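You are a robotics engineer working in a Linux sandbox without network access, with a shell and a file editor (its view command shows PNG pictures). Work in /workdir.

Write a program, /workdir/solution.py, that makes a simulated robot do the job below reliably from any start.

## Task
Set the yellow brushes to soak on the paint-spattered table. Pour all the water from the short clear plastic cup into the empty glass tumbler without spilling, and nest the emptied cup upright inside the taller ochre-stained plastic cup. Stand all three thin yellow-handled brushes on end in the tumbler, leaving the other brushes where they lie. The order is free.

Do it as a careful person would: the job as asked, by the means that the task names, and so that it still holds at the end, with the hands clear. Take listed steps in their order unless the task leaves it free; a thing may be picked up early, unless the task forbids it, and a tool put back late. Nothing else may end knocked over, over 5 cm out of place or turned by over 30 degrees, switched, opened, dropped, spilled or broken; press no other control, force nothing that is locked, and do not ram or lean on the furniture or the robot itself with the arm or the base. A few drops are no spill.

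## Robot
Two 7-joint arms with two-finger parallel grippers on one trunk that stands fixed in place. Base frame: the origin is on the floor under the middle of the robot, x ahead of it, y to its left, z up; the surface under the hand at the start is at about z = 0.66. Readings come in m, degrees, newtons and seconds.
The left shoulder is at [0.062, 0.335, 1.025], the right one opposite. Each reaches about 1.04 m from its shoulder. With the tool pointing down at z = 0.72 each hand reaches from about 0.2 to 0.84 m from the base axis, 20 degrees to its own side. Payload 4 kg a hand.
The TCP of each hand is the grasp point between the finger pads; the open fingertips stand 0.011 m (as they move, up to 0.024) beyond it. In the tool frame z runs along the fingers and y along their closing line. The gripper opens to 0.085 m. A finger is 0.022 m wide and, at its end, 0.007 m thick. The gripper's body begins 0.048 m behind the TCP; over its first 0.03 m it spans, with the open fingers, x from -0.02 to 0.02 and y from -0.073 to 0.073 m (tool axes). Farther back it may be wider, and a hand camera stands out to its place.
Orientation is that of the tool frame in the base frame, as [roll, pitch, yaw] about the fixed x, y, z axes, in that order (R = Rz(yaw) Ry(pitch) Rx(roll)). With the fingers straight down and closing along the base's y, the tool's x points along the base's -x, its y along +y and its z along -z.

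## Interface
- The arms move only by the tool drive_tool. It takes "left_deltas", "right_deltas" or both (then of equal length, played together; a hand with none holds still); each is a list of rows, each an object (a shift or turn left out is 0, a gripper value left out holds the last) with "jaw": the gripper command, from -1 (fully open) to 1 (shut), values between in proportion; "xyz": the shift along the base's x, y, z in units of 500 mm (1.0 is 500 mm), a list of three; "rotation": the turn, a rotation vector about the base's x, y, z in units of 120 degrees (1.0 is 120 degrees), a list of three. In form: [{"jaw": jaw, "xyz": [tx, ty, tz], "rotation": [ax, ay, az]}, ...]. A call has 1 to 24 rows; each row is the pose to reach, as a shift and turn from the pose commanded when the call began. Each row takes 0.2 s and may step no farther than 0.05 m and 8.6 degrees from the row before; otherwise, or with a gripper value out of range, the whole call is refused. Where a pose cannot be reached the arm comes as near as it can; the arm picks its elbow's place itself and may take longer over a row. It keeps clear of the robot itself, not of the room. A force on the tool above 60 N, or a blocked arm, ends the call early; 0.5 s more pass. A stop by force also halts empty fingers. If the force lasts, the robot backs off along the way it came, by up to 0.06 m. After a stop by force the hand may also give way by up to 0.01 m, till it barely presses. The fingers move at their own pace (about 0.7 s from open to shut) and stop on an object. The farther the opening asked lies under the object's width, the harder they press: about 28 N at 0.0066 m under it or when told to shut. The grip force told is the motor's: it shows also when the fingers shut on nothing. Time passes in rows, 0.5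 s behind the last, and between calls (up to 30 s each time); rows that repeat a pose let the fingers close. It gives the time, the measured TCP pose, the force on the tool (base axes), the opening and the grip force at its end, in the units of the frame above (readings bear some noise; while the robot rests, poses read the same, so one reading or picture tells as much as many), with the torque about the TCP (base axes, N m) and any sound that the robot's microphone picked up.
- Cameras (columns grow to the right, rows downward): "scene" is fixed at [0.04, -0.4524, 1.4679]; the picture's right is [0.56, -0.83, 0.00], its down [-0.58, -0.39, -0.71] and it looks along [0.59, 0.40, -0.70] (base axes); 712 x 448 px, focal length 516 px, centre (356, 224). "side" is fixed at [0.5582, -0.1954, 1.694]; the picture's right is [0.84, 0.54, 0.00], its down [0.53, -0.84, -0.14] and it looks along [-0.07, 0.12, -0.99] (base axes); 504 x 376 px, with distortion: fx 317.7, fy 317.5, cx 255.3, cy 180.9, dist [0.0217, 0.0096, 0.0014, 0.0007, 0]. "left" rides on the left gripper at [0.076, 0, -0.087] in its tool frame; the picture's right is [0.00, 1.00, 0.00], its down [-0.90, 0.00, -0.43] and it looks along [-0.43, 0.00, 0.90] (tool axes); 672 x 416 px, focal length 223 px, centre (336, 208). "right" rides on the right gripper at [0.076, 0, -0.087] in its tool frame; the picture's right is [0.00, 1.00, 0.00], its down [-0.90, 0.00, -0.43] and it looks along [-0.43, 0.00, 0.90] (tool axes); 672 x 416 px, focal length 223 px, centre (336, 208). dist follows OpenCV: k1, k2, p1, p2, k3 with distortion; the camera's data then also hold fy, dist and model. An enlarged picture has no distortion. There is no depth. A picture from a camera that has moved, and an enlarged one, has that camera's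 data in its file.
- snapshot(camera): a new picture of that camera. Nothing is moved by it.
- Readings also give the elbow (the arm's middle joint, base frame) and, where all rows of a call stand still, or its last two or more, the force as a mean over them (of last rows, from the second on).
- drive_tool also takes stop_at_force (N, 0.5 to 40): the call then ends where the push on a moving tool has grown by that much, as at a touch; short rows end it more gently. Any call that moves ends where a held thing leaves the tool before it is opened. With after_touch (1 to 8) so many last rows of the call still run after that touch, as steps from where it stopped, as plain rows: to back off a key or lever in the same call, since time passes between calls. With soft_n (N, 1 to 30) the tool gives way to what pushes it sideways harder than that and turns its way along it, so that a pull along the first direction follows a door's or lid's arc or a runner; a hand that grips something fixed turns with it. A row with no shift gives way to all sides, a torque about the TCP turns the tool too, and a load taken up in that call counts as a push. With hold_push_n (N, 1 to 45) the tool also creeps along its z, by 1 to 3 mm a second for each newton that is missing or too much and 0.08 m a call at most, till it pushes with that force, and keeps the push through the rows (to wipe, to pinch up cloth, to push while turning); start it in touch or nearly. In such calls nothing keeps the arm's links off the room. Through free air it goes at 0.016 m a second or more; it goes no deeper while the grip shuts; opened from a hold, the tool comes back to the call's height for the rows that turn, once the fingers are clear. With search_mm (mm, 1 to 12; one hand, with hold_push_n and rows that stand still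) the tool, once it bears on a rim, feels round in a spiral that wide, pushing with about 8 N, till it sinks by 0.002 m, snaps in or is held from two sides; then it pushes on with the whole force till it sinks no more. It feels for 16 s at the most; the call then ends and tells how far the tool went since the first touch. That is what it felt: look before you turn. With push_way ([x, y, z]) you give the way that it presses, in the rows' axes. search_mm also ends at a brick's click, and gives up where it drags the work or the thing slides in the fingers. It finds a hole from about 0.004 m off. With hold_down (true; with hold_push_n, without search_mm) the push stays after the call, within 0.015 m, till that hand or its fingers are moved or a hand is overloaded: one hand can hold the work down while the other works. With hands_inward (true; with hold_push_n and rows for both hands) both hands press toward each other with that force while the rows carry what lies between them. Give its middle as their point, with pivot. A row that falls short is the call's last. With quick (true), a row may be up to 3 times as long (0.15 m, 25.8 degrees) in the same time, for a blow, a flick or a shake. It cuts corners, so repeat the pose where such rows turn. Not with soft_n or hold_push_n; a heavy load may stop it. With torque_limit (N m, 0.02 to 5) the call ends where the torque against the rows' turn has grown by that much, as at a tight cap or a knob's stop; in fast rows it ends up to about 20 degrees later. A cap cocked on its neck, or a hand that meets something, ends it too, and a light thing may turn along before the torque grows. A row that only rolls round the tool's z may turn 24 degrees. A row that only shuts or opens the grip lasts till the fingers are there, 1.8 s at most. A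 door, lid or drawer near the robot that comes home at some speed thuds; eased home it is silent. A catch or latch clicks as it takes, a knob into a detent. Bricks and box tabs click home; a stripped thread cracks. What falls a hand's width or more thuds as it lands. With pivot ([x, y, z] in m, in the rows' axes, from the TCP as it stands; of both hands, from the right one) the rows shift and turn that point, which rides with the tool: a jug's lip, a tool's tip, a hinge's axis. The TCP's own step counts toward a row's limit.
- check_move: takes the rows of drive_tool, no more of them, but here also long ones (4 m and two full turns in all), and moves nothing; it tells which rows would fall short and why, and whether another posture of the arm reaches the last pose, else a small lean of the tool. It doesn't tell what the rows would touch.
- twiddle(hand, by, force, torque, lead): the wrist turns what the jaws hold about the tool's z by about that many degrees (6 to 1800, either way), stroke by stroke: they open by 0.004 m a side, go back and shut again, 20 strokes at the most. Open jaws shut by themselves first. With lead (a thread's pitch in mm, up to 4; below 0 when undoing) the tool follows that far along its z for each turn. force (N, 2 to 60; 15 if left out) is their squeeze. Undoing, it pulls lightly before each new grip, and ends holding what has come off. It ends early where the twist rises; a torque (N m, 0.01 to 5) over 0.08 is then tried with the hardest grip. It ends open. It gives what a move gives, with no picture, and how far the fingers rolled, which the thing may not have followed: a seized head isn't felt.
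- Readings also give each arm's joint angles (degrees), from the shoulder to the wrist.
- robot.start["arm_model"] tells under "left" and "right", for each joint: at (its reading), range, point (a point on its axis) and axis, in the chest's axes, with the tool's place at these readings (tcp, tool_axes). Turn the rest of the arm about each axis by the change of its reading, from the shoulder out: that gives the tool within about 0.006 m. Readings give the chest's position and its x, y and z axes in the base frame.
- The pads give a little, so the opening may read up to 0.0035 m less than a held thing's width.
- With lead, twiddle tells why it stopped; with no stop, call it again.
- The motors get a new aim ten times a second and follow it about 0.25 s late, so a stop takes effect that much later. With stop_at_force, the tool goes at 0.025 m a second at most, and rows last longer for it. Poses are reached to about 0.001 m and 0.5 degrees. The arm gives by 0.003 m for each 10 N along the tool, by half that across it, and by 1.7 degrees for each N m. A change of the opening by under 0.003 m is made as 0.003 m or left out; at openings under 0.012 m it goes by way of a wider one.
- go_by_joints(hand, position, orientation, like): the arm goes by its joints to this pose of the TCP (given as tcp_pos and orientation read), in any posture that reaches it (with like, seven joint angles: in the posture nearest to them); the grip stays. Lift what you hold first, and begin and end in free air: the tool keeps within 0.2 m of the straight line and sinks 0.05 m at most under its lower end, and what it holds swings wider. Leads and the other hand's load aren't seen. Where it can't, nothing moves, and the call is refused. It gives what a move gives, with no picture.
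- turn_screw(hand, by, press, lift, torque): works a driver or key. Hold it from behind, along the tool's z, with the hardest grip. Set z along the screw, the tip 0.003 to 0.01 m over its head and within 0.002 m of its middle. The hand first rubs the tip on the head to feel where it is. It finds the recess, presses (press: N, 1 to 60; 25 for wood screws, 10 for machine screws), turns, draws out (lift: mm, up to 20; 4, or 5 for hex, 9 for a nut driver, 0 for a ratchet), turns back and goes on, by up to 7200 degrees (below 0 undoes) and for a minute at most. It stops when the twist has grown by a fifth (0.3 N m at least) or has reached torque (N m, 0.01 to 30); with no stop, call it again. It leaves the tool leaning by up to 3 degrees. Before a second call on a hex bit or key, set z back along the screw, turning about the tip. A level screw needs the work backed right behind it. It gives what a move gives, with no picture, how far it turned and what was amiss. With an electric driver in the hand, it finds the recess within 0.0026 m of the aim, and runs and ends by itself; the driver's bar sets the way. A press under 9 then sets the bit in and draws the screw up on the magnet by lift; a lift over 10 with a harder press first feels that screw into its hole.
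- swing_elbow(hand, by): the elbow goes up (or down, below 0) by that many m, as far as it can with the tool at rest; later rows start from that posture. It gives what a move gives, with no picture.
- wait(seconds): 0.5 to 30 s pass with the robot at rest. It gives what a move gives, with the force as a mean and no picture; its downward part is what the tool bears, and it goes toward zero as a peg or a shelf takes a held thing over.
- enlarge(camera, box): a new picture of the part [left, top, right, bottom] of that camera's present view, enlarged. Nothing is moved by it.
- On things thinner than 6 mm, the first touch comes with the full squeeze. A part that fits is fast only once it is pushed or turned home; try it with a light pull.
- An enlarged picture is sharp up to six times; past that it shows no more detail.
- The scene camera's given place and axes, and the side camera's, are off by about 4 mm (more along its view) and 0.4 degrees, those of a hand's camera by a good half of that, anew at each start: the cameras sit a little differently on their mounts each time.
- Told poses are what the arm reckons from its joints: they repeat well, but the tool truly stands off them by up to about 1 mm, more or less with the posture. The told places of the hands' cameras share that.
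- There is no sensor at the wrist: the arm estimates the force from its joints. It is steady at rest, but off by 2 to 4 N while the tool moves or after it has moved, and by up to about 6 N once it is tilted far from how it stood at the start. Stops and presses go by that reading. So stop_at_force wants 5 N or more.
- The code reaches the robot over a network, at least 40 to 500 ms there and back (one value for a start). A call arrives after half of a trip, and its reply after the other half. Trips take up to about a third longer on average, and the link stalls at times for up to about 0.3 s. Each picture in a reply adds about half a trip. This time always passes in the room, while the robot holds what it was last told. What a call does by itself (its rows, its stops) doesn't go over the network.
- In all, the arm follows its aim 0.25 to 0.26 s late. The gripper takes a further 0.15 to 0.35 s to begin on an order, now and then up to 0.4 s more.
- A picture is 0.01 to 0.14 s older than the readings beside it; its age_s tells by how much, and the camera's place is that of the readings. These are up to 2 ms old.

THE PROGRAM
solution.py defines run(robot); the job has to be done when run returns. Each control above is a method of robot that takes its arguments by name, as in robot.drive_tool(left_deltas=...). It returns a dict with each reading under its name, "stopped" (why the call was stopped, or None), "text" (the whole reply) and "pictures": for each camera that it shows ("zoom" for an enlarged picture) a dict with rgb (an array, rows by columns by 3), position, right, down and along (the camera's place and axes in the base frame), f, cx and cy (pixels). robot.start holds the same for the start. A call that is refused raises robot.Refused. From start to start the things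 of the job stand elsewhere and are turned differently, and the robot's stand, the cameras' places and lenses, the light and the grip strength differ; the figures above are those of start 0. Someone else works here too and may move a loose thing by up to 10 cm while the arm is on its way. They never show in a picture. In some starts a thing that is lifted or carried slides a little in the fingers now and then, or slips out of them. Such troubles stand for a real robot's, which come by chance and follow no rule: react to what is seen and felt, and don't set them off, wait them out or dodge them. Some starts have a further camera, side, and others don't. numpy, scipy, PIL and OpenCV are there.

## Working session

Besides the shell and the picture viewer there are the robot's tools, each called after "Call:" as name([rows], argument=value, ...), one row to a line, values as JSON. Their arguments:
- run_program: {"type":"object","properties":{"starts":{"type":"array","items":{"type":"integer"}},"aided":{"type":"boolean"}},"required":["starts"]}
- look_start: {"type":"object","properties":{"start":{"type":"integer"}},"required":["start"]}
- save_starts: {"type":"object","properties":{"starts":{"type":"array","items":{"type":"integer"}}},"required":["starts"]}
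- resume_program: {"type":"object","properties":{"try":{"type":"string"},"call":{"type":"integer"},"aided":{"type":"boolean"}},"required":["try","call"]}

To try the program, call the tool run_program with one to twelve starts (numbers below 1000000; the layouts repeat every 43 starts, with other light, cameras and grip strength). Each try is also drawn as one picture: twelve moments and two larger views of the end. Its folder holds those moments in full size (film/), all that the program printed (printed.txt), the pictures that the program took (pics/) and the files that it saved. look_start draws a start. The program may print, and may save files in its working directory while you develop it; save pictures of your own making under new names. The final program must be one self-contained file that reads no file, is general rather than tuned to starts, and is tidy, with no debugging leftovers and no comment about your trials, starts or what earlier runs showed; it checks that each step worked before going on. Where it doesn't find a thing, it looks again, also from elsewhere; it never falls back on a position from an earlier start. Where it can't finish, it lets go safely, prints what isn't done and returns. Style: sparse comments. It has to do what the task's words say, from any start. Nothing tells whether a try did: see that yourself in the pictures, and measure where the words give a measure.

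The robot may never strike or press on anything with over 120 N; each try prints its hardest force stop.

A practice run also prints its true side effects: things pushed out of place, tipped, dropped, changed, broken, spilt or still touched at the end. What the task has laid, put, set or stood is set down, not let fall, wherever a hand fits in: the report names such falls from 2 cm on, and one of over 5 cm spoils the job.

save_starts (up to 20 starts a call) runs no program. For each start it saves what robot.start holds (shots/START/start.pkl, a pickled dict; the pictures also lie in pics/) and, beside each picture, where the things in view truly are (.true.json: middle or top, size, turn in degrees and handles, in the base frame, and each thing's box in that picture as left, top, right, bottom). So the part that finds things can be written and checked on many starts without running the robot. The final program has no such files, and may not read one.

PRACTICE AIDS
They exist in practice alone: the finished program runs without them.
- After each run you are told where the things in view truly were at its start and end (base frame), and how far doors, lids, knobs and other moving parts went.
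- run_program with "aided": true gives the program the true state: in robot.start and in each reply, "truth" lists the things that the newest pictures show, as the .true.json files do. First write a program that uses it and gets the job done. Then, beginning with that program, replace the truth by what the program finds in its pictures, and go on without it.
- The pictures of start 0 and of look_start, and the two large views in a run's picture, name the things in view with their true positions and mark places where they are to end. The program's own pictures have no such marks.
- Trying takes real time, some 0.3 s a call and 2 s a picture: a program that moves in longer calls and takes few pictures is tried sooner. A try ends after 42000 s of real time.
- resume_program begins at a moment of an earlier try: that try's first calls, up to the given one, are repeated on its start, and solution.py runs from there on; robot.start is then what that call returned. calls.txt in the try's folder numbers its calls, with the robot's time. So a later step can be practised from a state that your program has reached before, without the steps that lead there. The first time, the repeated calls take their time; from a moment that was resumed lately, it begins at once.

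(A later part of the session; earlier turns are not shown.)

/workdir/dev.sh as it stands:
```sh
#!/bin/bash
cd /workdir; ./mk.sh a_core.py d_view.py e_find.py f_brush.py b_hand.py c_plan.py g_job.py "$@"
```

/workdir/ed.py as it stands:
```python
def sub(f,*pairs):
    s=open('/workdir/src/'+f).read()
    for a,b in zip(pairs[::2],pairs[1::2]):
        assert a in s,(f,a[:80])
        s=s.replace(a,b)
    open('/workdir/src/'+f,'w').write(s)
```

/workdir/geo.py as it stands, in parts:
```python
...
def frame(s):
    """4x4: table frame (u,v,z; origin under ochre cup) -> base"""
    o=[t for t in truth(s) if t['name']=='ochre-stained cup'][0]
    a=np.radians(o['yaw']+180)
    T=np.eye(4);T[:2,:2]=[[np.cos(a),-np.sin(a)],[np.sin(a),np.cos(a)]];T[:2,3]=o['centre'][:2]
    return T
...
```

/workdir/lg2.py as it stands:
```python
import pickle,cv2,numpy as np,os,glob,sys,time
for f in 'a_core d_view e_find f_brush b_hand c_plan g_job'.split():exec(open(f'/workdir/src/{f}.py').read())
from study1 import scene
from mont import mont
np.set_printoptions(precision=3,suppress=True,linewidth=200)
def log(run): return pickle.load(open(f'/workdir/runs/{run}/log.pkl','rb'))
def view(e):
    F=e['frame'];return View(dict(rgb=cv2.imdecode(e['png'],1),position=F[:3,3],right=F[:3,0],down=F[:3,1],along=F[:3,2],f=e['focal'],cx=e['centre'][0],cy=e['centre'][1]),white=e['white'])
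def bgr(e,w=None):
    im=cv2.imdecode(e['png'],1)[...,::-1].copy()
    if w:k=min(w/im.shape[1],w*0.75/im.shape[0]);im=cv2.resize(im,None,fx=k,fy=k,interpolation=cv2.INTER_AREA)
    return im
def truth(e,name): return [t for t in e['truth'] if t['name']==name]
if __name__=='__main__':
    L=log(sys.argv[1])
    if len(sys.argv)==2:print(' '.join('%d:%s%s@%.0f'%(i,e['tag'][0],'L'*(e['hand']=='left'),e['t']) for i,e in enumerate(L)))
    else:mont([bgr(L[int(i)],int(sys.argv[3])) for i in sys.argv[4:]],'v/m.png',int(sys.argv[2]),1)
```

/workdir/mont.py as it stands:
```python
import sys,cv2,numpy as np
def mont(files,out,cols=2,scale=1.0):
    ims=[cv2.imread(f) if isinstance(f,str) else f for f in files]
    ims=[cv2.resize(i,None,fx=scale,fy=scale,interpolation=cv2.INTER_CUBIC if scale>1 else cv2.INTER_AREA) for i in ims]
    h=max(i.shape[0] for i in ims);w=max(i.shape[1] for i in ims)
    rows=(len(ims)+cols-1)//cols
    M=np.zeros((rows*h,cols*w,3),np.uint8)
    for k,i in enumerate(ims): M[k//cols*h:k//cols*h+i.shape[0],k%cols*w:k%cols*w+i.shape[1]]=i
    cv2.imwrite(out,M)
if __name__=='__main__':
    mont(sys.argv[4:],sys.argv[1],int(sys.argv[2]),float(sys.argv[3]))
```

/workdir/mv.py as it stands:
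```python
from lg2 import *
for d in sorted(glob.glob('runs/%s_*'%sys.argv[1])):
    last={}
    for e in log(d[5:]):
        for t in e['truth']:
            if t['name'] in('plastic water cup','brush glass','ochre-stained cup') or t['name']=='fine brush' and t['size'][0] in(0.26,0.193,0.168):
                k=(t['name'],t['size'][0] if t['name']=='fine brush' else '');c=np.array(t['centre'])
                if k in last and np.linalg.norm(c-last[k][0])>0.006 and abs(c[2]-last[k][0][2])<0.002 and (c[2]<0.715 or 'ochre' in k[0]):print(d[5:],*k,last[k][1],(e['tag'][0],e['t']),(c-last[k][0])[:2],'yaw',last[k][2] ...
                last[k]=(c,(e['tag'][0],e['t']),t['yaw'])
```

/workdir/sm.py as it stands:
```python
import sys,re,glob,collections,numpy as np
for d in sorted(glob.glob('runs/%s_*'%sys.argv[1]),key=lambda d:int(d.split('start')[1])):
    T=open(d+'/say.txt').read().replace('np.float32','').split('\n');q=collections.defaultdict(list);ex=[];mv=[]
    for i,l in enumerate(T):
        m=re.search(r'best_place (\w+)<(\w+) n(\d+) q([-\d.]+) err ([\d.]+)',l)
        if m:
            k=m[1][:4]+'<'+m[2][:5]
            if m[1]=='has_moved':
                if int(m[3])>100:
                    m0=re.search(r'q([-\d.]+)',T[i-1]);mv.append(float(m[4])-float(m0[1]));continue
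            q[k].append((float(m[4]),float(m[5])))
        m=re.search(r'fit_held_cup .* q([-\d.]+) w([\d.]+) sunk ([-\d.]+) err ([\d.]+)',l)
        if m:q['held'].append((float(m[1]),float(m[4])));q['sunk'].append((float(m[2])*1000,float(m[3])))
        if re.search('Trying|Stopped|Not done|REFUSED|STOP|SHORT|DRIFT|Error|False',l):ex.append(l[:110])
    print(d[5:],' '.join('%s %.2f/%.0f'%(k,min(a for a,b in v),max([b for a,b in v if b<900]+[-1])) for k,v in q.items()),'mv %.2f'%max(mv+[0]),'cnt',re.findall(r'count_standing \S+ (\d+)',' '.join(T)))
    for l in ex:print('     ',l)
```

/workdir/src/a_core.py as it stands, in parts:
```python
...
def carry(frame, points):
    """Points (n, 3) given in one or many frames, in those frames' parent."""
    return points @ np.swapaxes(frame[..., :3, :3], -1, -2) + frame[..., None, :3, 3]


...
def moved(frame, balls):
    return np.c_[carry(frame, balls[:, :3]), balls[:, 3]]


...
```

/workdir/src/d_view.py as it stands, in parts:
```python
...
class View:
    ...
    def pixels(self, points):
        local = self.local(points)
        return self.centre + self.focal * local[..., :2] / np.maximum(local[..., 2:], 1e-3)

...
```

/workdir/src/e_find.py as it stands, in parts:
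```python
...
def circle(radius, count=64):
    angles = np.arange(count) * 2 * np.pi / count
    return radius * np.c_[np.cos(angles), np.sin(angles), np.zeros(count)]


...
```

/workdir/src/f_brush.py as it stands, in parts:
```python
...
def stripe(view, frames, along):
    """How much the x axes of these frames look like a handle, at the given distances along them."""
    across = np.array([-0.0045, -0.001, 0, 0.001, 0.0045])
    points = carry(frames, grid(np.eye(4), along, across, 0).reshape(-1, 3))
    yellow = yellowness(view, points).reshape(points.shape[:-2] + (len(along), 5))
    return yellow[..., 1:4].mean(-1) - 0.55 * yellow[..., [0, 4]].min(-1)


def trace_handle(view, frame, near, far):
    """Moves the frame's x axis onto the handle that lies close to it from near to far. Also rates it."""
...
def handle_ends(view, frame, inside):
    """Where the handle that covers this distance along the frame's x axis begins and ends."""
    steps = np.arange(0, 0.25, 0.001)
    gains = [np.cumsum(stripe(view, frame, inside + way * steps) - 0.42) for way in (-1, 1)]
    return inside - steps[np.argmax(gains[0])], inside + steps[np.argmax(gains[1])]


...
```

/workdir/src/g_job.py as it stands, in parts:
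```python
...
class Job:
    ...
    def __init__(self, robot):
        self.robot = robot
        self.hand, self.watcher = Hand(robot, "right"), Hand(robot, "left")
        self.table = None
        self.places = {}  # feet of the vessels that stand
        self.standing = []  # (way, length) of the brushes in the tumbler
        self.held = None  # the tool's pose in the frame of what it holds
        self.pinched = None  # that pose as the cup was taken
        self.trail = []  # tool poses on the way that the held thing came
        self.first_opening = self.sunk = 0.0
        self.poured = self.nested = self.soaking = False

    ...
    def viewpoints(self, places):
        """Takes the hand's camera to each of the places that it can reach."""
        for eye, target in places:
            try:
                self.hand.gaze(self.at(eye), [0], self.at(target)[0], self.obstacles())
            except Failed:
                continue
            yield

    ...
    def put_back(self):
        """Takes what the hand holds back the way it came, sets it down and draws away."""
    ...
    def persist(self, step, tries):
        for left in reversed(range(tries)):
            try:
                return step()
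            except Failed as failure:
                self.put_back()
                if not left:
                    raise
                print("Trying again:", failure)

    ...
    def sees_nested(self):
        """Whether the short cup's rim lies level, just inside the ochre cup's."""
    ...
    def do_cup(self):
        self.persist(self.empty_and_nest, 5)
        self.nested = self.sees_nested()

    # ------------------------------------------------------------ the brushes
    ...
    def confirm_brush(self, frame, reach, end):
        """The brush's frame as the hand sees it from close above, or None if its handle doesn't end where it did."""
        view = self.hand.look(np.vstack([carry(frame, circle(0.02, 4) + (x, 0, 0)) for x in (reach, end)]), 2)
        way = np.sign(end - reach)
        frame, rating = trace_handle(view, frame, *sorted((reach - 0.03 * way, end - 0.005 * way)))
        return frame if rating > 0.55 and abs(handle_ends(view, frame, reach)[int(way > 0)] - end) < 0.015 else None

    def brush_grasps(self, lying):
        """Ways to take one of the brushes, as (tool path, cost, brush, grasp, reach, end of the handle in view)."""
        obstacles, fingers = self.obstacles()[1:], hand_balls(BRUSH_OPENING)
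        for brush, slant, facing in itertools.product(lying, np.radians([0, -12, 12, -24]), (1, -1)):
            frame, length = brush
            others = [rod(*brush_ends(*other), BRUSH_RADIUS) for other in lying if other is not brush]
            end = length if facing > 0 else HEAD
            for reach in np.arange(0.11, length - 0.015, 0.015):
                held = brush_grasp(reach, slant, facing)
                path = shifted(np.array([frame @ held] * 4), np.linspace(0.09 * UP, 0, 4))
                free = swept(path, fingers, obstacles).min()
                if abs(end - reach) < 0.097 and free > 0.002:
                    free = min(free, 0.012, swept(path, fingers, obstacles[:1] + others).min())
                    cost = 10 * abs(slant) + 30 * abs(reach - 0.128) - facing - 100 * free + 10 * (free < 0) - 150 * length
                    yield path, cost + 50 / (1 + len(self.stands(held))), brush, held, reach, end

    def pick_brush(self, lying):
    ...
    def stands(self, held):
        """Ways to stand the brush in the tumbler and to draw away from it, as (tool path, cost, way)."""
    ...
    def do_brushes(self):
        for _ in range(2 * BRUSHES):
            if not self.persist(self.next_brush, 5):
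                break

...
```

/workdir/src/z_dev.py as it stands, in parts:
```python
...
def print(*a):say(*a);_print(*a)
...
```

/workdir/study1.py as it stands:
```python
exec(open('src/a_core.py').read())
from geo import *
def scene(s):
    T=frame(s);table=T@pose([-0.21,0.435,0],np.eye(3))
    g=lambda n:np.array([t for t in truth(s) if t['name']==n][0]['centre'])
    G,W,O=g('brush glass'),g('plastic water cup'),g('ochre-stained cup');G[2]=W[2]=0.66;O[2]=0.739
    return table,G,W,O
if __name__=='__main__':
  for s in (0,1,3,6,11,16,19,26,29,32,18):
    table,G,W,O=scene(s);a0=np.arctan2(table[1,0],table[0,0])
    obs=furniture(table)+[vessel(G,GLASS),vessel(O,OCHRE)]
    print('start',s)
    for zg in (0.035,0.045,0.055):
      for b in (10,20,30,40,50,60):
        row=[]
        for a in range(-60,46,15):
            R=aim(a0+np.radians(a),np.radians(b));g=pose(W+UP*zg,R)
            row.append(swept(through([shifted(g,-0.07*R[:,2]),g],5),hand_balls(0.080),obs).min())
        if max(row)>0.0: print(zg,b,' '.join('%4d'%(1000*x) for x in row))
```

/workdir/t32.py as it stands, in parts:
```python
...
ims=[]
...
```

Call:
run_program(starts=[13,14,15,16,17,18], aided=true)

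```text
start 13: the program ran to its end; ended at 390 s after 216 calls; force stops 0; side effects: none; picture: runs/022_start13/film.png
truly, at the start (base frame, m): plastic water cup middle [0.587, -0.163, 0.699], turned -135.0 degrees; brush glass middle [0.509, -0.093, 0.71], turned -137.0 degrees; ochre-stained cup middle [0.64, -0.35, 0.796], turned -135.0 degrees; fine brush middle [0.372, -0.076, 0.663], turned -124.0 degrees; fine brush middle [0.371, -0.173, 0.663], turned -135.0 degrees; fine brush middle [0.407, -0.241, 0.663], turned -154.0 degrees; waterfall panel middle [0.5, -0.522, 1.274], turned -135.0 degrees; pale lily slat middle [0.601, 0.261, 0.981], turned -45.0 degrees; square-headed lily slat middle [0.541, 0.321, 0.982], turned -45.0 degrees; grape slat middle [0.663, 0.198, 0.98], turned -45.0 degrees; round painted panel middle [0.399, -0.634, 0.82], turned -135.0 degrees; coppered lily slat middle [0.483, 0.378, 0.979], turned -45.0 degrees; oval painted panel middle [0.763, -0.259, 1.15], turned -135.0 degrees; dark green pot lid middle [0.476, -0.437, 0.736], turned -137.0 degrees; burnt umber pot lid middle [0.519, -0.48, 0.736], turned -134.0 degrees; red ochre pot lid middle [0.518, -0.395, 0.736], turned -134.0 degrees
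truly, at the end (base frame, m): plastic water cup middle [0.64, -0.349, 0.809], turned 178.0 degrees; brush glass middle [0.509, -0.093, 0.71], turned -137.0 degrees; ochre-stained cup middle [0.639, -0.349, 0.796], turned -134.0 degrees; fine brush middle [0.545, -0.116, 0.782], turned 148.0 degrees; fine brush middle [0.525, -0.095, 0.758], turned -174.0 degrees; fine brush middle [0.52, -0.103, 0.749], turned -168.0 degrees; grape slat middle [0.663, 0.198, 0.98], turned -45.0 degrees; fine brush middle [0.674, -0.217, 0.849], turned 32.0 degrees; pale lily slat middle [0.601, 0.261, 0.981], turned -45.0 degrees; oval painted panel middle [0.763, -0.259, 1.15], turned -135.0 degrees; picture card middle [0.711, -0.191, 0.845], turned -135.0 degrees; square-headed lily slat middle [0.541, 0.321, 0.982], turned -45.0 degrees; coppered lily slat middle [0.483, 0.378, 0.979], turned -45.0 degrees; wicker basket middle [0.71, -0.198, 0.792], turned -133.0 degrees; fine brush middle [0.766, -0.235, 0.849], turned 44.0 degrees; paint rag middle [0.523, 0.051, 0.678], its own corners [[0.453, 0.099, 0.658], [0.531, -0.016, 0.662], [0.58, 0.0, 0.664], [0.511, 0.116, 0.661]], 35% lying open
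Done: pouring the water
Done: nesting the cup
Done: standing the brushes

start 14: the program ran to its end; ended at 363 s after 206 calls; force stops 0; side effects: none; picture: runs/022_start14/film.png
truly, at the start (base frame, m): plastic water cup middle [0.622, -0.127, 0.699], turned -135.0 degrees; brush glass middle [0.569, -0.043, 0.71], turned -20.0 degrees; ochre-stained cup middle [0.675, -0.315, 0.796], turned -135.0 degrees; fine brush middle [0.367, -0.06, 0.663], turned 33.0 degrees; fine brush middle [0.377, -0.134, 0.663], turned -137.0 degrees; fine brush middle [0.454, -0.141, 0.663], turned 32.0 degrees; grape slat middle [0.699, 0.233, 0.98], turned -45.0 degrees; pale lily slat middle [0.636, 0.296, 0.981], turned -45.0 degrees; waterfall panel middle [0.536, -0.487, 1.274], turned -135.0 degrees; square-headed lily slat middle [0.576, 0.356, 0.982], turned -45.0 degrees; fine brush middle [0.709, -0.181, 0.849], turned 32.0 degrees; picture card middle [0.747, -0.155, 0.845], turned -135.0 degrees; oval painted panel middle [0.798, -0.223, 1.15], turned -135.0 degrees; coppered lily slat middle [0.518, 0.413, 0.979], turned -45.0 degrees; paint rag middle [0.558, 0.087, 0.678], its own corners [[0.489, 0.135, 0.658], [0.566, 0.02, 0.662], [0.615, 0.035, 0.664], [0.547, 0.152, 0.661]], 35% lying open; rinsing mug middle [0.66, 0.08, 0.696], turned 90.0 degrees
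truly, at the end (base frame, m): plastic water cup middle [0.675, -0.315, 0.8], turned -136.0 degrees; brush glass middle [0.569, -0.043, 0.71], turned -20.0 degrees; ochre-stained cup middle [0.675, -0.315, 0.796], turned -136.0 degrees; fine brush middle [0.611, -0.043, 0.782], turned 176.0 degrees; fine brush middle [0.585, -0.033, 0.757], turned -148.0 degrees; fine brush middle [0.565, -0.06, 0.747], turned 118.0 degrees; grape slat middle [0.699, 0.233, 0.98], turned -45.0 degrees; square-headed lily slat middle [0.576, 0.356, 0.982], turned -45.0 degrees; fine brush middle [0.709, -0.181, 0.849], turned 32.0 degrees; pale lily slat middle [0.636, 0.296, 0.981], turned -45.0 degrees; oval painted panel middle [0.798, -0.223, 1.15], turned -135.0 degrees; picture card middle [0.747, -0.155, 0.845], turned -135.0 degrees; coppered lily slat middle [0.518, 0.413, 0.979], turned -45.0 degrees; water lily slat middle [0.462, 0.469, 0.979], turned -45.0 degrees; wicker basket middle [0.745, -0.163, 0.792], turned -133.0 degrees; fine brush middle [0.801, -0.2, 0.849], turned 44.0 degrees
Done: pouring the water
Done: nesting the cup
Done: standing the brushes

start 15: the program ran to its end; ended at 326 s after 220 calls; force stops 0; side effects: none; picture: runs/022_start15/film.png
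truly, at the start (base frame, m): plastic water cup middle [0.63, -0.081, 0.699], turned 56.0 degrees; brush glass middle [0.525, -0.03, 0.71], turned -170.0 degrees; ochre-stained cup middle [0.675, -0.315, 0.796], turned -135.0 degrees; fine brush middle [0.359, -0.09, 0.663], turned 46.0 degrees; fine brush middle [0.407, -0.138, 0.663], turned -135.0 degrees; fine brush middle [0.406, -0.168, 0.663], turned -136.0 degrees; waterfall panel middle [0.536, -0.487, 1.274], turned -135.0 degrees; pale lily slat middle [0.636, 0.296, 0.981], turned -45.0 degrees; grape slat middle [0.699, 0.233, 0.98], turned -45.0 degrees; square-headed lily slat middle [0.576, 0.356, 0.982], turned -45.0 degrees; coppered lily slat middle [0.518, 0.413, 0.979], turned -45.0 degrees; dark green pot lid middle [0.512, -0.402, 0.736], turned -137.0 degrees; red ochre pot lid middle [0.554, -0.36, 0.736], turned -134.0 degrees; round painted panel middle [0.434, -0.598, 0.82], turned -135.0 degrees; fine brush middle [0.591, -0.347, 0.742], turned 50.0 degrees; burnt umber pot lid middle [0.554, -0.444, 0.736], turned -134.0 degrees
truly, at the end (base frame, m): plastic water cup middle [0.679, -0.315, 0.809], turned 24.0 degrees; brush glass middle [0.525, -0.03, 0.71], turned -170.0 degrees; ochre-stained cup middle [0.679, -0.315, 0.796], turned -139.0 degrees; fine brush middle [0.359, -0.09, 0.663], turned 46.0 degrees; fine brush middle [0.548, -0.035, 0.754], turned 173.0 degrees; fine brush middle [0.406, -0.168, 0.663], turned -136.0 degrees; fine brush middle [0.52, -0.27, 0.662], turned 49.0 degrees; fine brush middle [0.525, -0.313, 0.663], turned 42.0 degrees; paint rag middle [0.558, 0.087, 0.678], its own corners [[0.489, 0.135, 0.658], [0.566, 0.02, 0.662], [0.615, 0.035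, 0.664], [0.547, 0.152, 0.661]], 35% lying open; chrome maulstick middle [0.366, -0.383, 0.591], turned -135.0 degrees; red ochre pot lid middle [0.554, -0.36, 0.736], turned -134.0 degrees; square-headed lily slat middle [0.576, 0.356, 0.982], turned -45.0 degrees; violet pot lid middle [0.596, -0.318, 0.736], turned -136.0 degrees; red ochre paint pot middle [0.554, -0.36, 0.706], turned -134.0 degrees; pale lily slat middle [0.636, 0.296, 0.981], turned -45.0 degrees; dark green pot lid middle [0.512, -0.402, 0.736], turned -137.0 degrees
Trying again: a brush isn't where it was
Trying again: a brush isn't where it was
Trying again: a brush isn't where it was
Trying again: a brush isn't where it was
Stopped: a brush isn't where it was
Done: pouring the water
Done: nesting the cup
Not done: standing the brushes

start 16: the program ran to its end; ended at 441 s after 215 calls; force stops 0; side effects: none; picture: runs/022_start16/film.png
truly, at the start (base frame, m): plastic water cup middle [0.626, -0.095, 0.699], turned 55.0 degrees; brush glass middle [0.559, -0.035, 0.71], turned -135.0 degrees; ochre-stained cup middle [0.675, -0.315, 0.796], turned -135.0 degrees; fine brush middle [0.363, -0.079, 0.663], turned 30.0 degrees; fine brush middle [0.391, -0.153, 0.663], turned 36.0 degrees; fine brush middle [0.475, -0.153, 0.663], turned 55.0 degrees; waterfall panel middle [0.536, -0.487, 1.274], turned -135.0 degrees; pale lily slat middle [0.636, 0.296, 0.981], turned -45.0 degrees; grape slat middle [0.699, 0.233, 0.98], turned -45.0 degrees; square-headed lily slat middle [0.576, 0.356, 0.982], turned -45.0 degrees; coppered lily slat middle [0.518, 0.413, 0.979], turned -45.0 degrees; water lily slat middle [0.462, 0.469, 0.979], turned -45.0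 degrees; oval painted panel middle [0.798, -0.223, 1.15], turned -135.0 degrees; fine brush middle [0.709, -0.181, 0.849], turned 32.0 degrees; dark green pot lid middle [0.512, -0.402, 0.736], turned -137.0 degrees; red ochre pot lid middle [0.554, -0.36, 0.736], turned -134.0 degrees
truly, at the end (base frame, m): plastic water cup middle [0.675, -0.315, 0.8], turned 16.0 degrees; brush glass middle [0.559, -0.035, 0.71], turned -135.0 degrees; ochre-stained cup middle [0.675, -0.315, 0.796], turned -134.0 degrees; fine brush middle [0.601, -0.04, 0.782], turned 174.0 degrees; fine brush middle [0.574, -0.028, 0.758], turned -149.0 degrees; fine brush middle [0.555, -0.056, 0.745], turned 119.0 degrees; square-headed lily slat middle [0.576, 0.356, 0.982], turned -45.0 degrees; grape slat middle [0.699, 0.233, 0.98], turned -45.0 degrees; pale lily slat middle [0.636, 0.296, 0.981], turned -45.0 degrees; coppered lily slat middle [0.518, 0.413, 0.979], turned -45.0 degrees; fine brush middle [0.709, -0.181, 0.849], turned 32.0 degrees; picture card middle [0.747, -0.156, 0.845], turned -135.0 degrees; oval painted panel middle [0.798, -0.223, 1.15], turned -135.0 degrees; water lily slat middle [0.462, 0.469, 0.979], turned -45.0 degrees; paint rag middle [0.558, 0.086, 0.678], its own corners [[0.489, 0.134, 0.658], [0.566, 0.02, 0.662], [0.615, 0.035, 0.664], [0.547, 0.151, 0.661]], 35% lying open; wicker basket middle [0.745, -0.163, 0.792], turned -133.0 degrees
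Done: pouring the water
Done: nesting the cup
Done: standing the brushes

start 17: the program ran to its end; ended at 418 s after 234 calls; force stops 0; side effects: none; picture: runs/022_start17/film.png
truly, at the start (base frame, m): plastic water cup middle [0.639, -0.083, 0.699], turned -124.0 degrees; brush glass middle [0.534, -0.033, 0.71], turned 180.0 degrees; ochre-stained cup middle [0.675, -0.315, 0.796], turned -135.0 degrees; fine brush middle [0.38, -0.045, 0.663], turned -127.0 degrees; fine brush middle [0.407, -0.138, 0.663], turned -135.0 degrees; fine brush middle [0.479, -0.183, 0.663], turned -99.0 degrees; waterfall panel middle [0.536, -0.487, 1.274], turned -135.0 degrees; grape slat middle [0.699, 0.233, 0.98], turned -45.0 degrees; pale lily slat middle [0.636, 0.296, 0.981], turned -45.0 degrees; square-headed lily slat middle [0.576, 0.356, 0.982], turned -45.0 degrees; coppered lily slat middle [0.518, 0.413, 0.979], turned -45.0 degrees; oval painted panel middle [0.798, -0.223, 1.15], turned -135.0 degrees; dark green pot lid middle [0.512, -0.402, 0.736], turned -137.0 degrees; fine brush middle [0.709, -0.181, 0.849], turned 32.0 degrees; red ochre pot lid middle [0.554, -0.36, 0.736], turned -134.0 degrees; fine brush middle [0.591, -0.347, 0.742], turned 50.0 degrees
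truly, at the end (base frame, m): plastic water cup middle [0.676, -0.314, 0.809], turned 180.0 degrees; brush glass middle [0.534, -0.033, 0.71], turned 180.0 degrees; ochre-stained cup middle [0.675, -0.315, 0.796], turned -136.0 degrees; fine brush middle [0.576, -0.034, 0.782], turned 177.0 degrees; fine brush middle [0.549, -0.024, 0.757], turned -149.0 degrees; fine brush middle [0.525, -0.054, 0.746], turned 106.0 degrees; grape slat middle [0.699, 0.233, 0.98], turned -45.0 degrees; square-headed lily slat middle [0.576, 0.356, 0.982], turned -45.0 degrees; coppered lily slat middle [0.518, 0.413, 0.979], turned -45.0 degrees; fine brush middle [0.709, -0.181, 0.849], turned 32.0 degrees; pale lily slat middle [0.636, 0.296, 0.981], turned -45.0 degrees; water lily slat middle [0.462, 0.469, 0.979], turned -45.0 degrees; oval painted panel middle [0.798, -0.223, 1.15], turned -135.0 degrees; picture card middle [0.747, -0.156, 0.845], turned -135.0 degrees; laurel slat middle [0.407, 0.524, 0.976], turned -45.0 degrees; wicker basket middle [0.745, -0.163, 0.792], turned -133.0 degrees
Trying again: stopped in row 5 (right hand): the held thing left the tool; the commanded pose is now the measured one
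Done: pouring the water
Done: nesting the cup
Done: standing the brushes

start 18: the program ran to its end; ended at 340 s after 211 calls; force stops 0; side effects: none; picture: runs/022_start18/film.png
truly, at the start (base frame, m): plastic water cup middle [0.646, -0.088, 0.699], turned 133.0 degrees; brush glass middle [0.529, -0.035, 0.71], turned -180.0 degrees; ochre-stained cup middle [0.675, -0.315, 0.796], turned -135.0 degrees; fine brush middle [0.376, -0.041, 0.663], turned 53.0 degrees; fine brush middle [0.407, -0.138, 0.663], turned -135.0 degrees; fine brush middle [0.499, -0.196, 0.663], turned 4.0 degrees; waterfall panel middle [0.536, -0.487, 1.274], turned -135.0 degrees; pale lily slat middle [0.636, 0.296, 0.981], turned -45.0 degrees; grape slat middle [0.699, 0.233, 0.98], turned -45.0 degrees; square-headed lily slat middle [0.576, 0.356, 0.982], turned -45.0 degrees; dark green pot lid middle [0.512, -0.402, 0.736], turned -137.0 degrees; red ochre pot lid middle [0.554, -0.36, 0.736], turned -134.0 degrees; oval painted panel middle [0.798, -0.223, 1.15], turned -135.0 degrees; coppered lily slat middle [0.518, 0.413, 0.979], turned -45.0 degrees; fine brush middle [0.591, -0.347, 0.742], turned 50.0 degrees; violet pot lid middle [0.596, -0.318, 0.736], turned -136.0 degrees
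truly, at the end (base frame, m): plastic water cup middle [0.675, -0.314, 0.8], turned 74.0 degrees; brush glass middle [0.529, -0.035, 0.71], turned -180.0 degrees; ochre-stained cup middle [0.675, -0.314, 0.796], turned -136.0 degrees; fine brush middle [0.57, -0.027, 0.782], turned -166.0 degrees; fine brush middle [0.546, -0.039, 0.757], turned 163.0 degrees; fine brush middle [0.529, -0.024, 0.748], turned -123.0 degrees; grape slat middle [0.699, 0.233, 0.98], turned -45.0 degrees; square-headed lily slat middle [0.576, 0.356, 0.982], turned -45.0 degrees; fine brush middle [0.709, -0.181, 0.849], turned 32.0 degrees; pale lily slat middle [0.636, 0.296, 0.981], turned -45.0 degrees; oval painted panel middle [0.798, -0.223, 1.15], turned -135.0 degrees; picture card middle [0.747, -0.155, 0.845], turned -135.0 degrees; coppered lily slat middle [0.518, 0.413, 0.979], turned -45.0 degrees; water lily slat middle [0.462, 0.469, 0.979], turned -45.0 degrees; wicker basket middle [0.745, -0.163, 0.792], turned -133.0 degrees; fine brush middle [0.801, -0.2, 0.849], turned 44.0 degrees
Done: pouring the water
Done: nesting the cup
Done: standing the brushes
```

```bash
cd /workdir && python3 sm.py 022; grep -v "begin\|has_moved\|fit_held" runs/022_start15/say.txt | cut -c1-170 | tail -26; python3 lg2.py 022_start15 | cut -c400-
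```

```text
022_start13 loca<prepa 0.57/3 loca<pick_ 0.57/0 pick<empty 0.51/1 has_<pick_ 1.14/1 held 0.44/4 sunk 7.60/0 has_<bring 1.09/1 has_<nest 0.46/2 sees<do_cu 0.64/2 has_<surve 0.85/1 has_<stand 0.77/1 mv 0.00 cnt ['3']
022_start14 loca<prepa 0.61/1 loca<pick_ 0.61/0 pick<empty 0.57/1 has_<pick_ 1.17/1 held 0.34/4 sunk 8.00/1 has_<bring 1.02/1 has_<nest 0.55/0 sees<do_cu 0.64/4 has_<surve 0.75/1 has_<stand 0.87/1 mv 0.00 cnt ['3']
022_start15 loca<prepa 0.59/2 loca<pick_ 0.59/2 pick<empty 0.50/1 has_<pick_ 1.08/1 held 0.34/4 sunk 7.10/-1 has_<bring 1.06/1 has_<nest 0.51/3 sees<do_cu 0.64/1 has_<surve 0.78/1 has_<stand 0.88/1 mv 0.00 cnt []
      226 confirm 0.258 0.170 False
      228 Trying again: a brush isn't where it was
      252 confirm 0.258 0.170 False
      254 Trying again: a brush isn't where it was
      277 confirm 0.259 0.170 False
      278 Trying again: a brush isn't where it was
      300 confirm 0.258 0.170 False
      302 Trying again: a brush isn't where it was
      324 confirm 0.258 0.170 False
      326 Stopped: a brush isn't where it was
      326 Not done: standing the brushes
022_start16 loca<prepa 0.60/3 loca<pick_ 0.60/1 pick<empty 0.51/1 has_<pick_ 1.13/2 held 0.37/2 sunk 8.40/-0 has_<bring 1.10/2 has_<nest 0.53/2 sees<do_cu 0.63/3 has_<surve 0.77/3 has_<stand 0.82/3 mv 0.00 cnt ['3']
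022_start17 loca<prepa 0.59/1 loca<pick_ 0.59/1 pick<empty 0.49/3 has_<pick_ 1.15/0 held 0.38/4 sunk 7.70/-1 has_<bring 1.05/1 has_<nest 0.52/2 sees<do_cu 0.65/3 has_<surve 0.82/3 has_<stand 0.87/3 mv 0.00 cnt ['5']
      210 STOP drive_tool stopped in row 5 (right hand): the held thing left the tool; the commanded pose is now the
      215 Trying again: stopped in row 5 (right hand): the held thing left the tool; the commanded pose is now the m
022_start18 loca<prepa 0.59/1 loca<pick_ 0.59/1 pick<empty 0.54/1 has_<pick_ 1.11/2 held 0.39/3 sunk 8.30/0 has_<bring 1.05/2 has_<nest 0.54/0 sees<do_cu 0.65/3 has_<surve 0.81/3 has_<stand 0.80/3 mv 0.00 cnt ['4']
65 best_place locate<prepare n19975 q0.80 err 1.1
69 best_place locate<pick_cup n19965 q0.59 err 1.5
78 best_place pick_cup<empty_and_nest n25 q0.55 err 1.3
81 best_place pick_cup<empty_and_nest n25 q0.50 err 1.3
151 best_place sees_nested<do_cup n6875 q0.64 err 1.2
154 find_brushes survey<next_brush [((0.192), 1.3), ((0.167), 0.8)]
170 confirm 0.192 0.125 0.4
172 confirm 0.192 0.125 0.2
208 find_brushes survey<next_brush [((0.218), 96.7), ((0.168), 0.3), ((0.258), 1.2)]
226 confirm 0.258 0.170 False
228 Trying again: a brush isn't where it was
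233 find_brushes survey<next_brush [((0.168), 0.3), ((0.258), 1.2)]
252 confirm 0.258 0.170 False
254 Trying again: a brush isn't where it was
258 find_brushes survey<next_brush [((0.168), 0.7), ((0.259), 0.9)]
277 confirm 0.259 0.170 False
278 Trying again: a brush isn't where it was
283 find_brushes survey<next_brush [((0.219), 97.0), ((0.168), 0.4), ((0.258), 1.3)]
300 confirm 0.258 0.170 False
302 Trying again: a brush isn't where it was
306 find_brushes survey<next_brush [((0.168), 0.3), ((0.258), 1.1)]
324 confirm 0.258 0.170 False
326 Stopped: a brush isn't where it was
326 Done: pouring the water
326 Done: nesting the cup
326 Not done: standing the brushes
5:check_cup@130 26:has_moved@130 27:has_movedL@130 28:check_cup@134 29:check_cup@137 30:sees_nested@151 31:has_movedL@154 32:surveyL@154 33:survey@154 34:confirm_brush@170 35:confirm_brush@172 36:has_movedL@191 37:has_movedL@208 38:surveyL@208 39:survey@208 40:confirm_brush@226 41:has_movedL@233 42:surveyL@233 43:survey@233 44:confirm_brush@252 45:has_movedL@258 46:surveyL@258 47:survey@258 48:confirm_brush@277 49:has_movedL@283 50:surveyL@283 51:survey@283 52:confirm_brush@300 53:has_movedL@306 54:surveyL@306 55:survey@306 56:confirm_brush@324
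```

```bash
cd /workdir && cat > t34.py <<'E'
from lg2 import *
L=log(sys.argv[1]);ims=[]
for i in map(int,sys.argv[2:]):
    e=L[i];v=view(e);frame,reach,end=e['args'];way=np.sign(end-reach)
    F,r=trace_handle(v, frame, *sorted((reach - 0.03 * way, end - 0.005 * way)))
    print(i,reach,end,r,handle_ends(v,F,reach),stripe(v,F,np.arange(0.04,0.28,0.01)).round(1))
    im=bgr(e)
    for p in v.pixels(carry(F,np.array([[reach,0,0],[end,0,0]]))):cv2.circle(im,tuple(map(int,p)),14,(0,0,255),2)
    ims.append(cv2.resize(im,None,fx=700/im.shape[1],fy=700/im.shape[1],interpolation=cv2.INTER_AREA))
mont(ims,'v/m.png',2,1)
E
python3 t34.py 022_start15 40 44
```

```text
40 0.16999999999999998 0.258 0.95957136 (np.float64(0.12199999999999998), np.float64(0.273)) [0.  0.  0.  0.  0.  0.  0.  0.  0.  0.9 1.  1.  1.  1.  1.  1.  1.  1.  1.  1.  0.8 1.  0.  1. ]
44 0.16999999999999998 0.258 0.96389085 (np.float64(0.12199999999999998), np.float64(0.273)) [0.  0.  0.  0.  0.  0.  0.  0.  0.  0.8 1.  1.  1.  1.  1.  1.  1.  1.  1.  1.  0.9 1.  0.  1. ]
```

View /workdir/v/m.png

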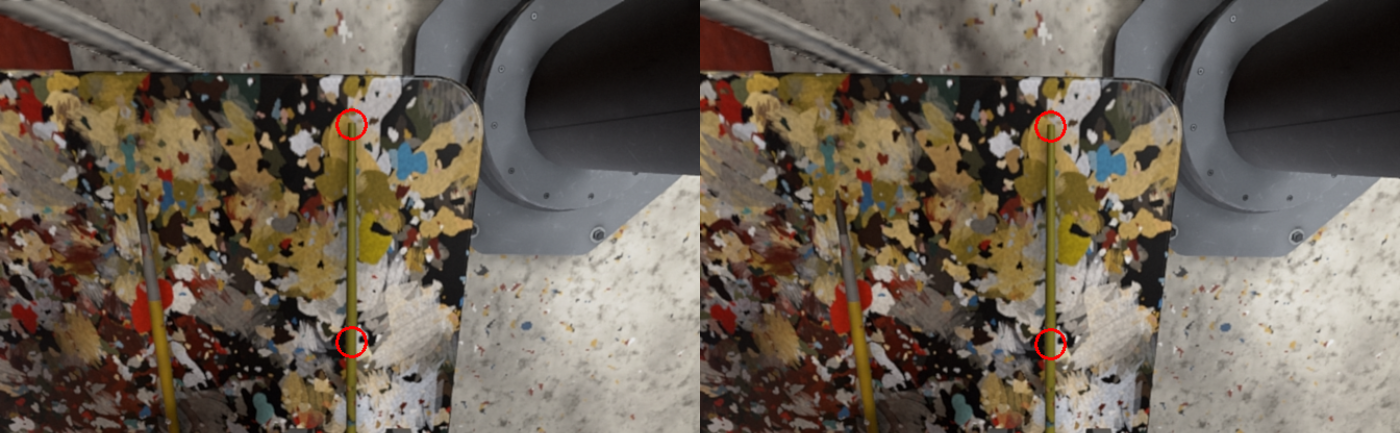

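```bash
cd /workdir && python3 - <<'E'
from ed import sub
sub('g_job.py','''        """The brush's frame as the hand sees it from close above, or None if its handle doesn't end where it did."""
''','''        """The brush's frame as the hand sees it from close above, or None if it seems to have been moved.
        Yellow paint can mask a handle's end, so that doesn't count against a brush found twice in one place."""
''','''        frame, rating = trace_handle(view, frame, *sorted((reach - 0.03 * way, end - 0.005 * way)))
        return frame if rating > 0.55 and abs(handle_ends(view, frame, reach)[int(way > 0)] - end) < 0.015 else None
''','''        traced, rating = trace_handle(view, frame, *sorted((reach - 0.03 * way, end - 0.005 * way)))
        ends_there = abs(handle_ends(view, traced, reach)[int(way > 0)] - end) < 0.02
        if rating > 0.55 and (ends_there or any(np.linalg.norm(frame[:3, 3] - tip) < 0.01 for tip in self.doubted)):
            return traced
        self.doubted.append(frame[:3, 3])
        return None
''','''        self.held = None  # the tool's''','''        self.doubted = []  # tips of the brushes that seemed to have been moved
        self.repeats = 0  # how often the present step has failed again
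        self.held = None  # the tool's''',
'''        for left in reversed(range(tries)):
            try:
                return step()
            except Failed as failure:
                self.put_back()
                if not left:
                    raise
''','''        for failures in range(tries):
            self.repeats = max(0, failures - 1)
            try:
                return step()
            except Failed as failure:
                self.put_back()
                if failures + 1 == tries:
                    raise
''','''        """Takes the hand's camera to each of the places that it can reach."""
        for eye, target in places:
''','''        """Takes the hand's camera to each of the places that it can reach, in another order after each setback."""
        for eye, target in np.roll(places, -self.repeats, 0):
''','''                    yield path, cost + 50 / (1 + len(self.stands(held))), brush, held, reach, end
''','''                    cost += 50 / (1 + len(self.stands(held))) + 8 * self.repeats * self.hand.random.random()
                    yield path, cost, brush, held, reach, end
''','''        self.persist(self.empty_and_nest, 5)
        self.nested = self.sees_nested()
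''','''        self.persist(self.empty_and_nest, 6)
        self.nested = self.sees_nested()
''','self.persist(self.next_brush, 5)','self.persist(self.next_brush, 6)')
E
./dev.sh z_dev.py; python3 mv.py 022
```

```text
(no output)
```

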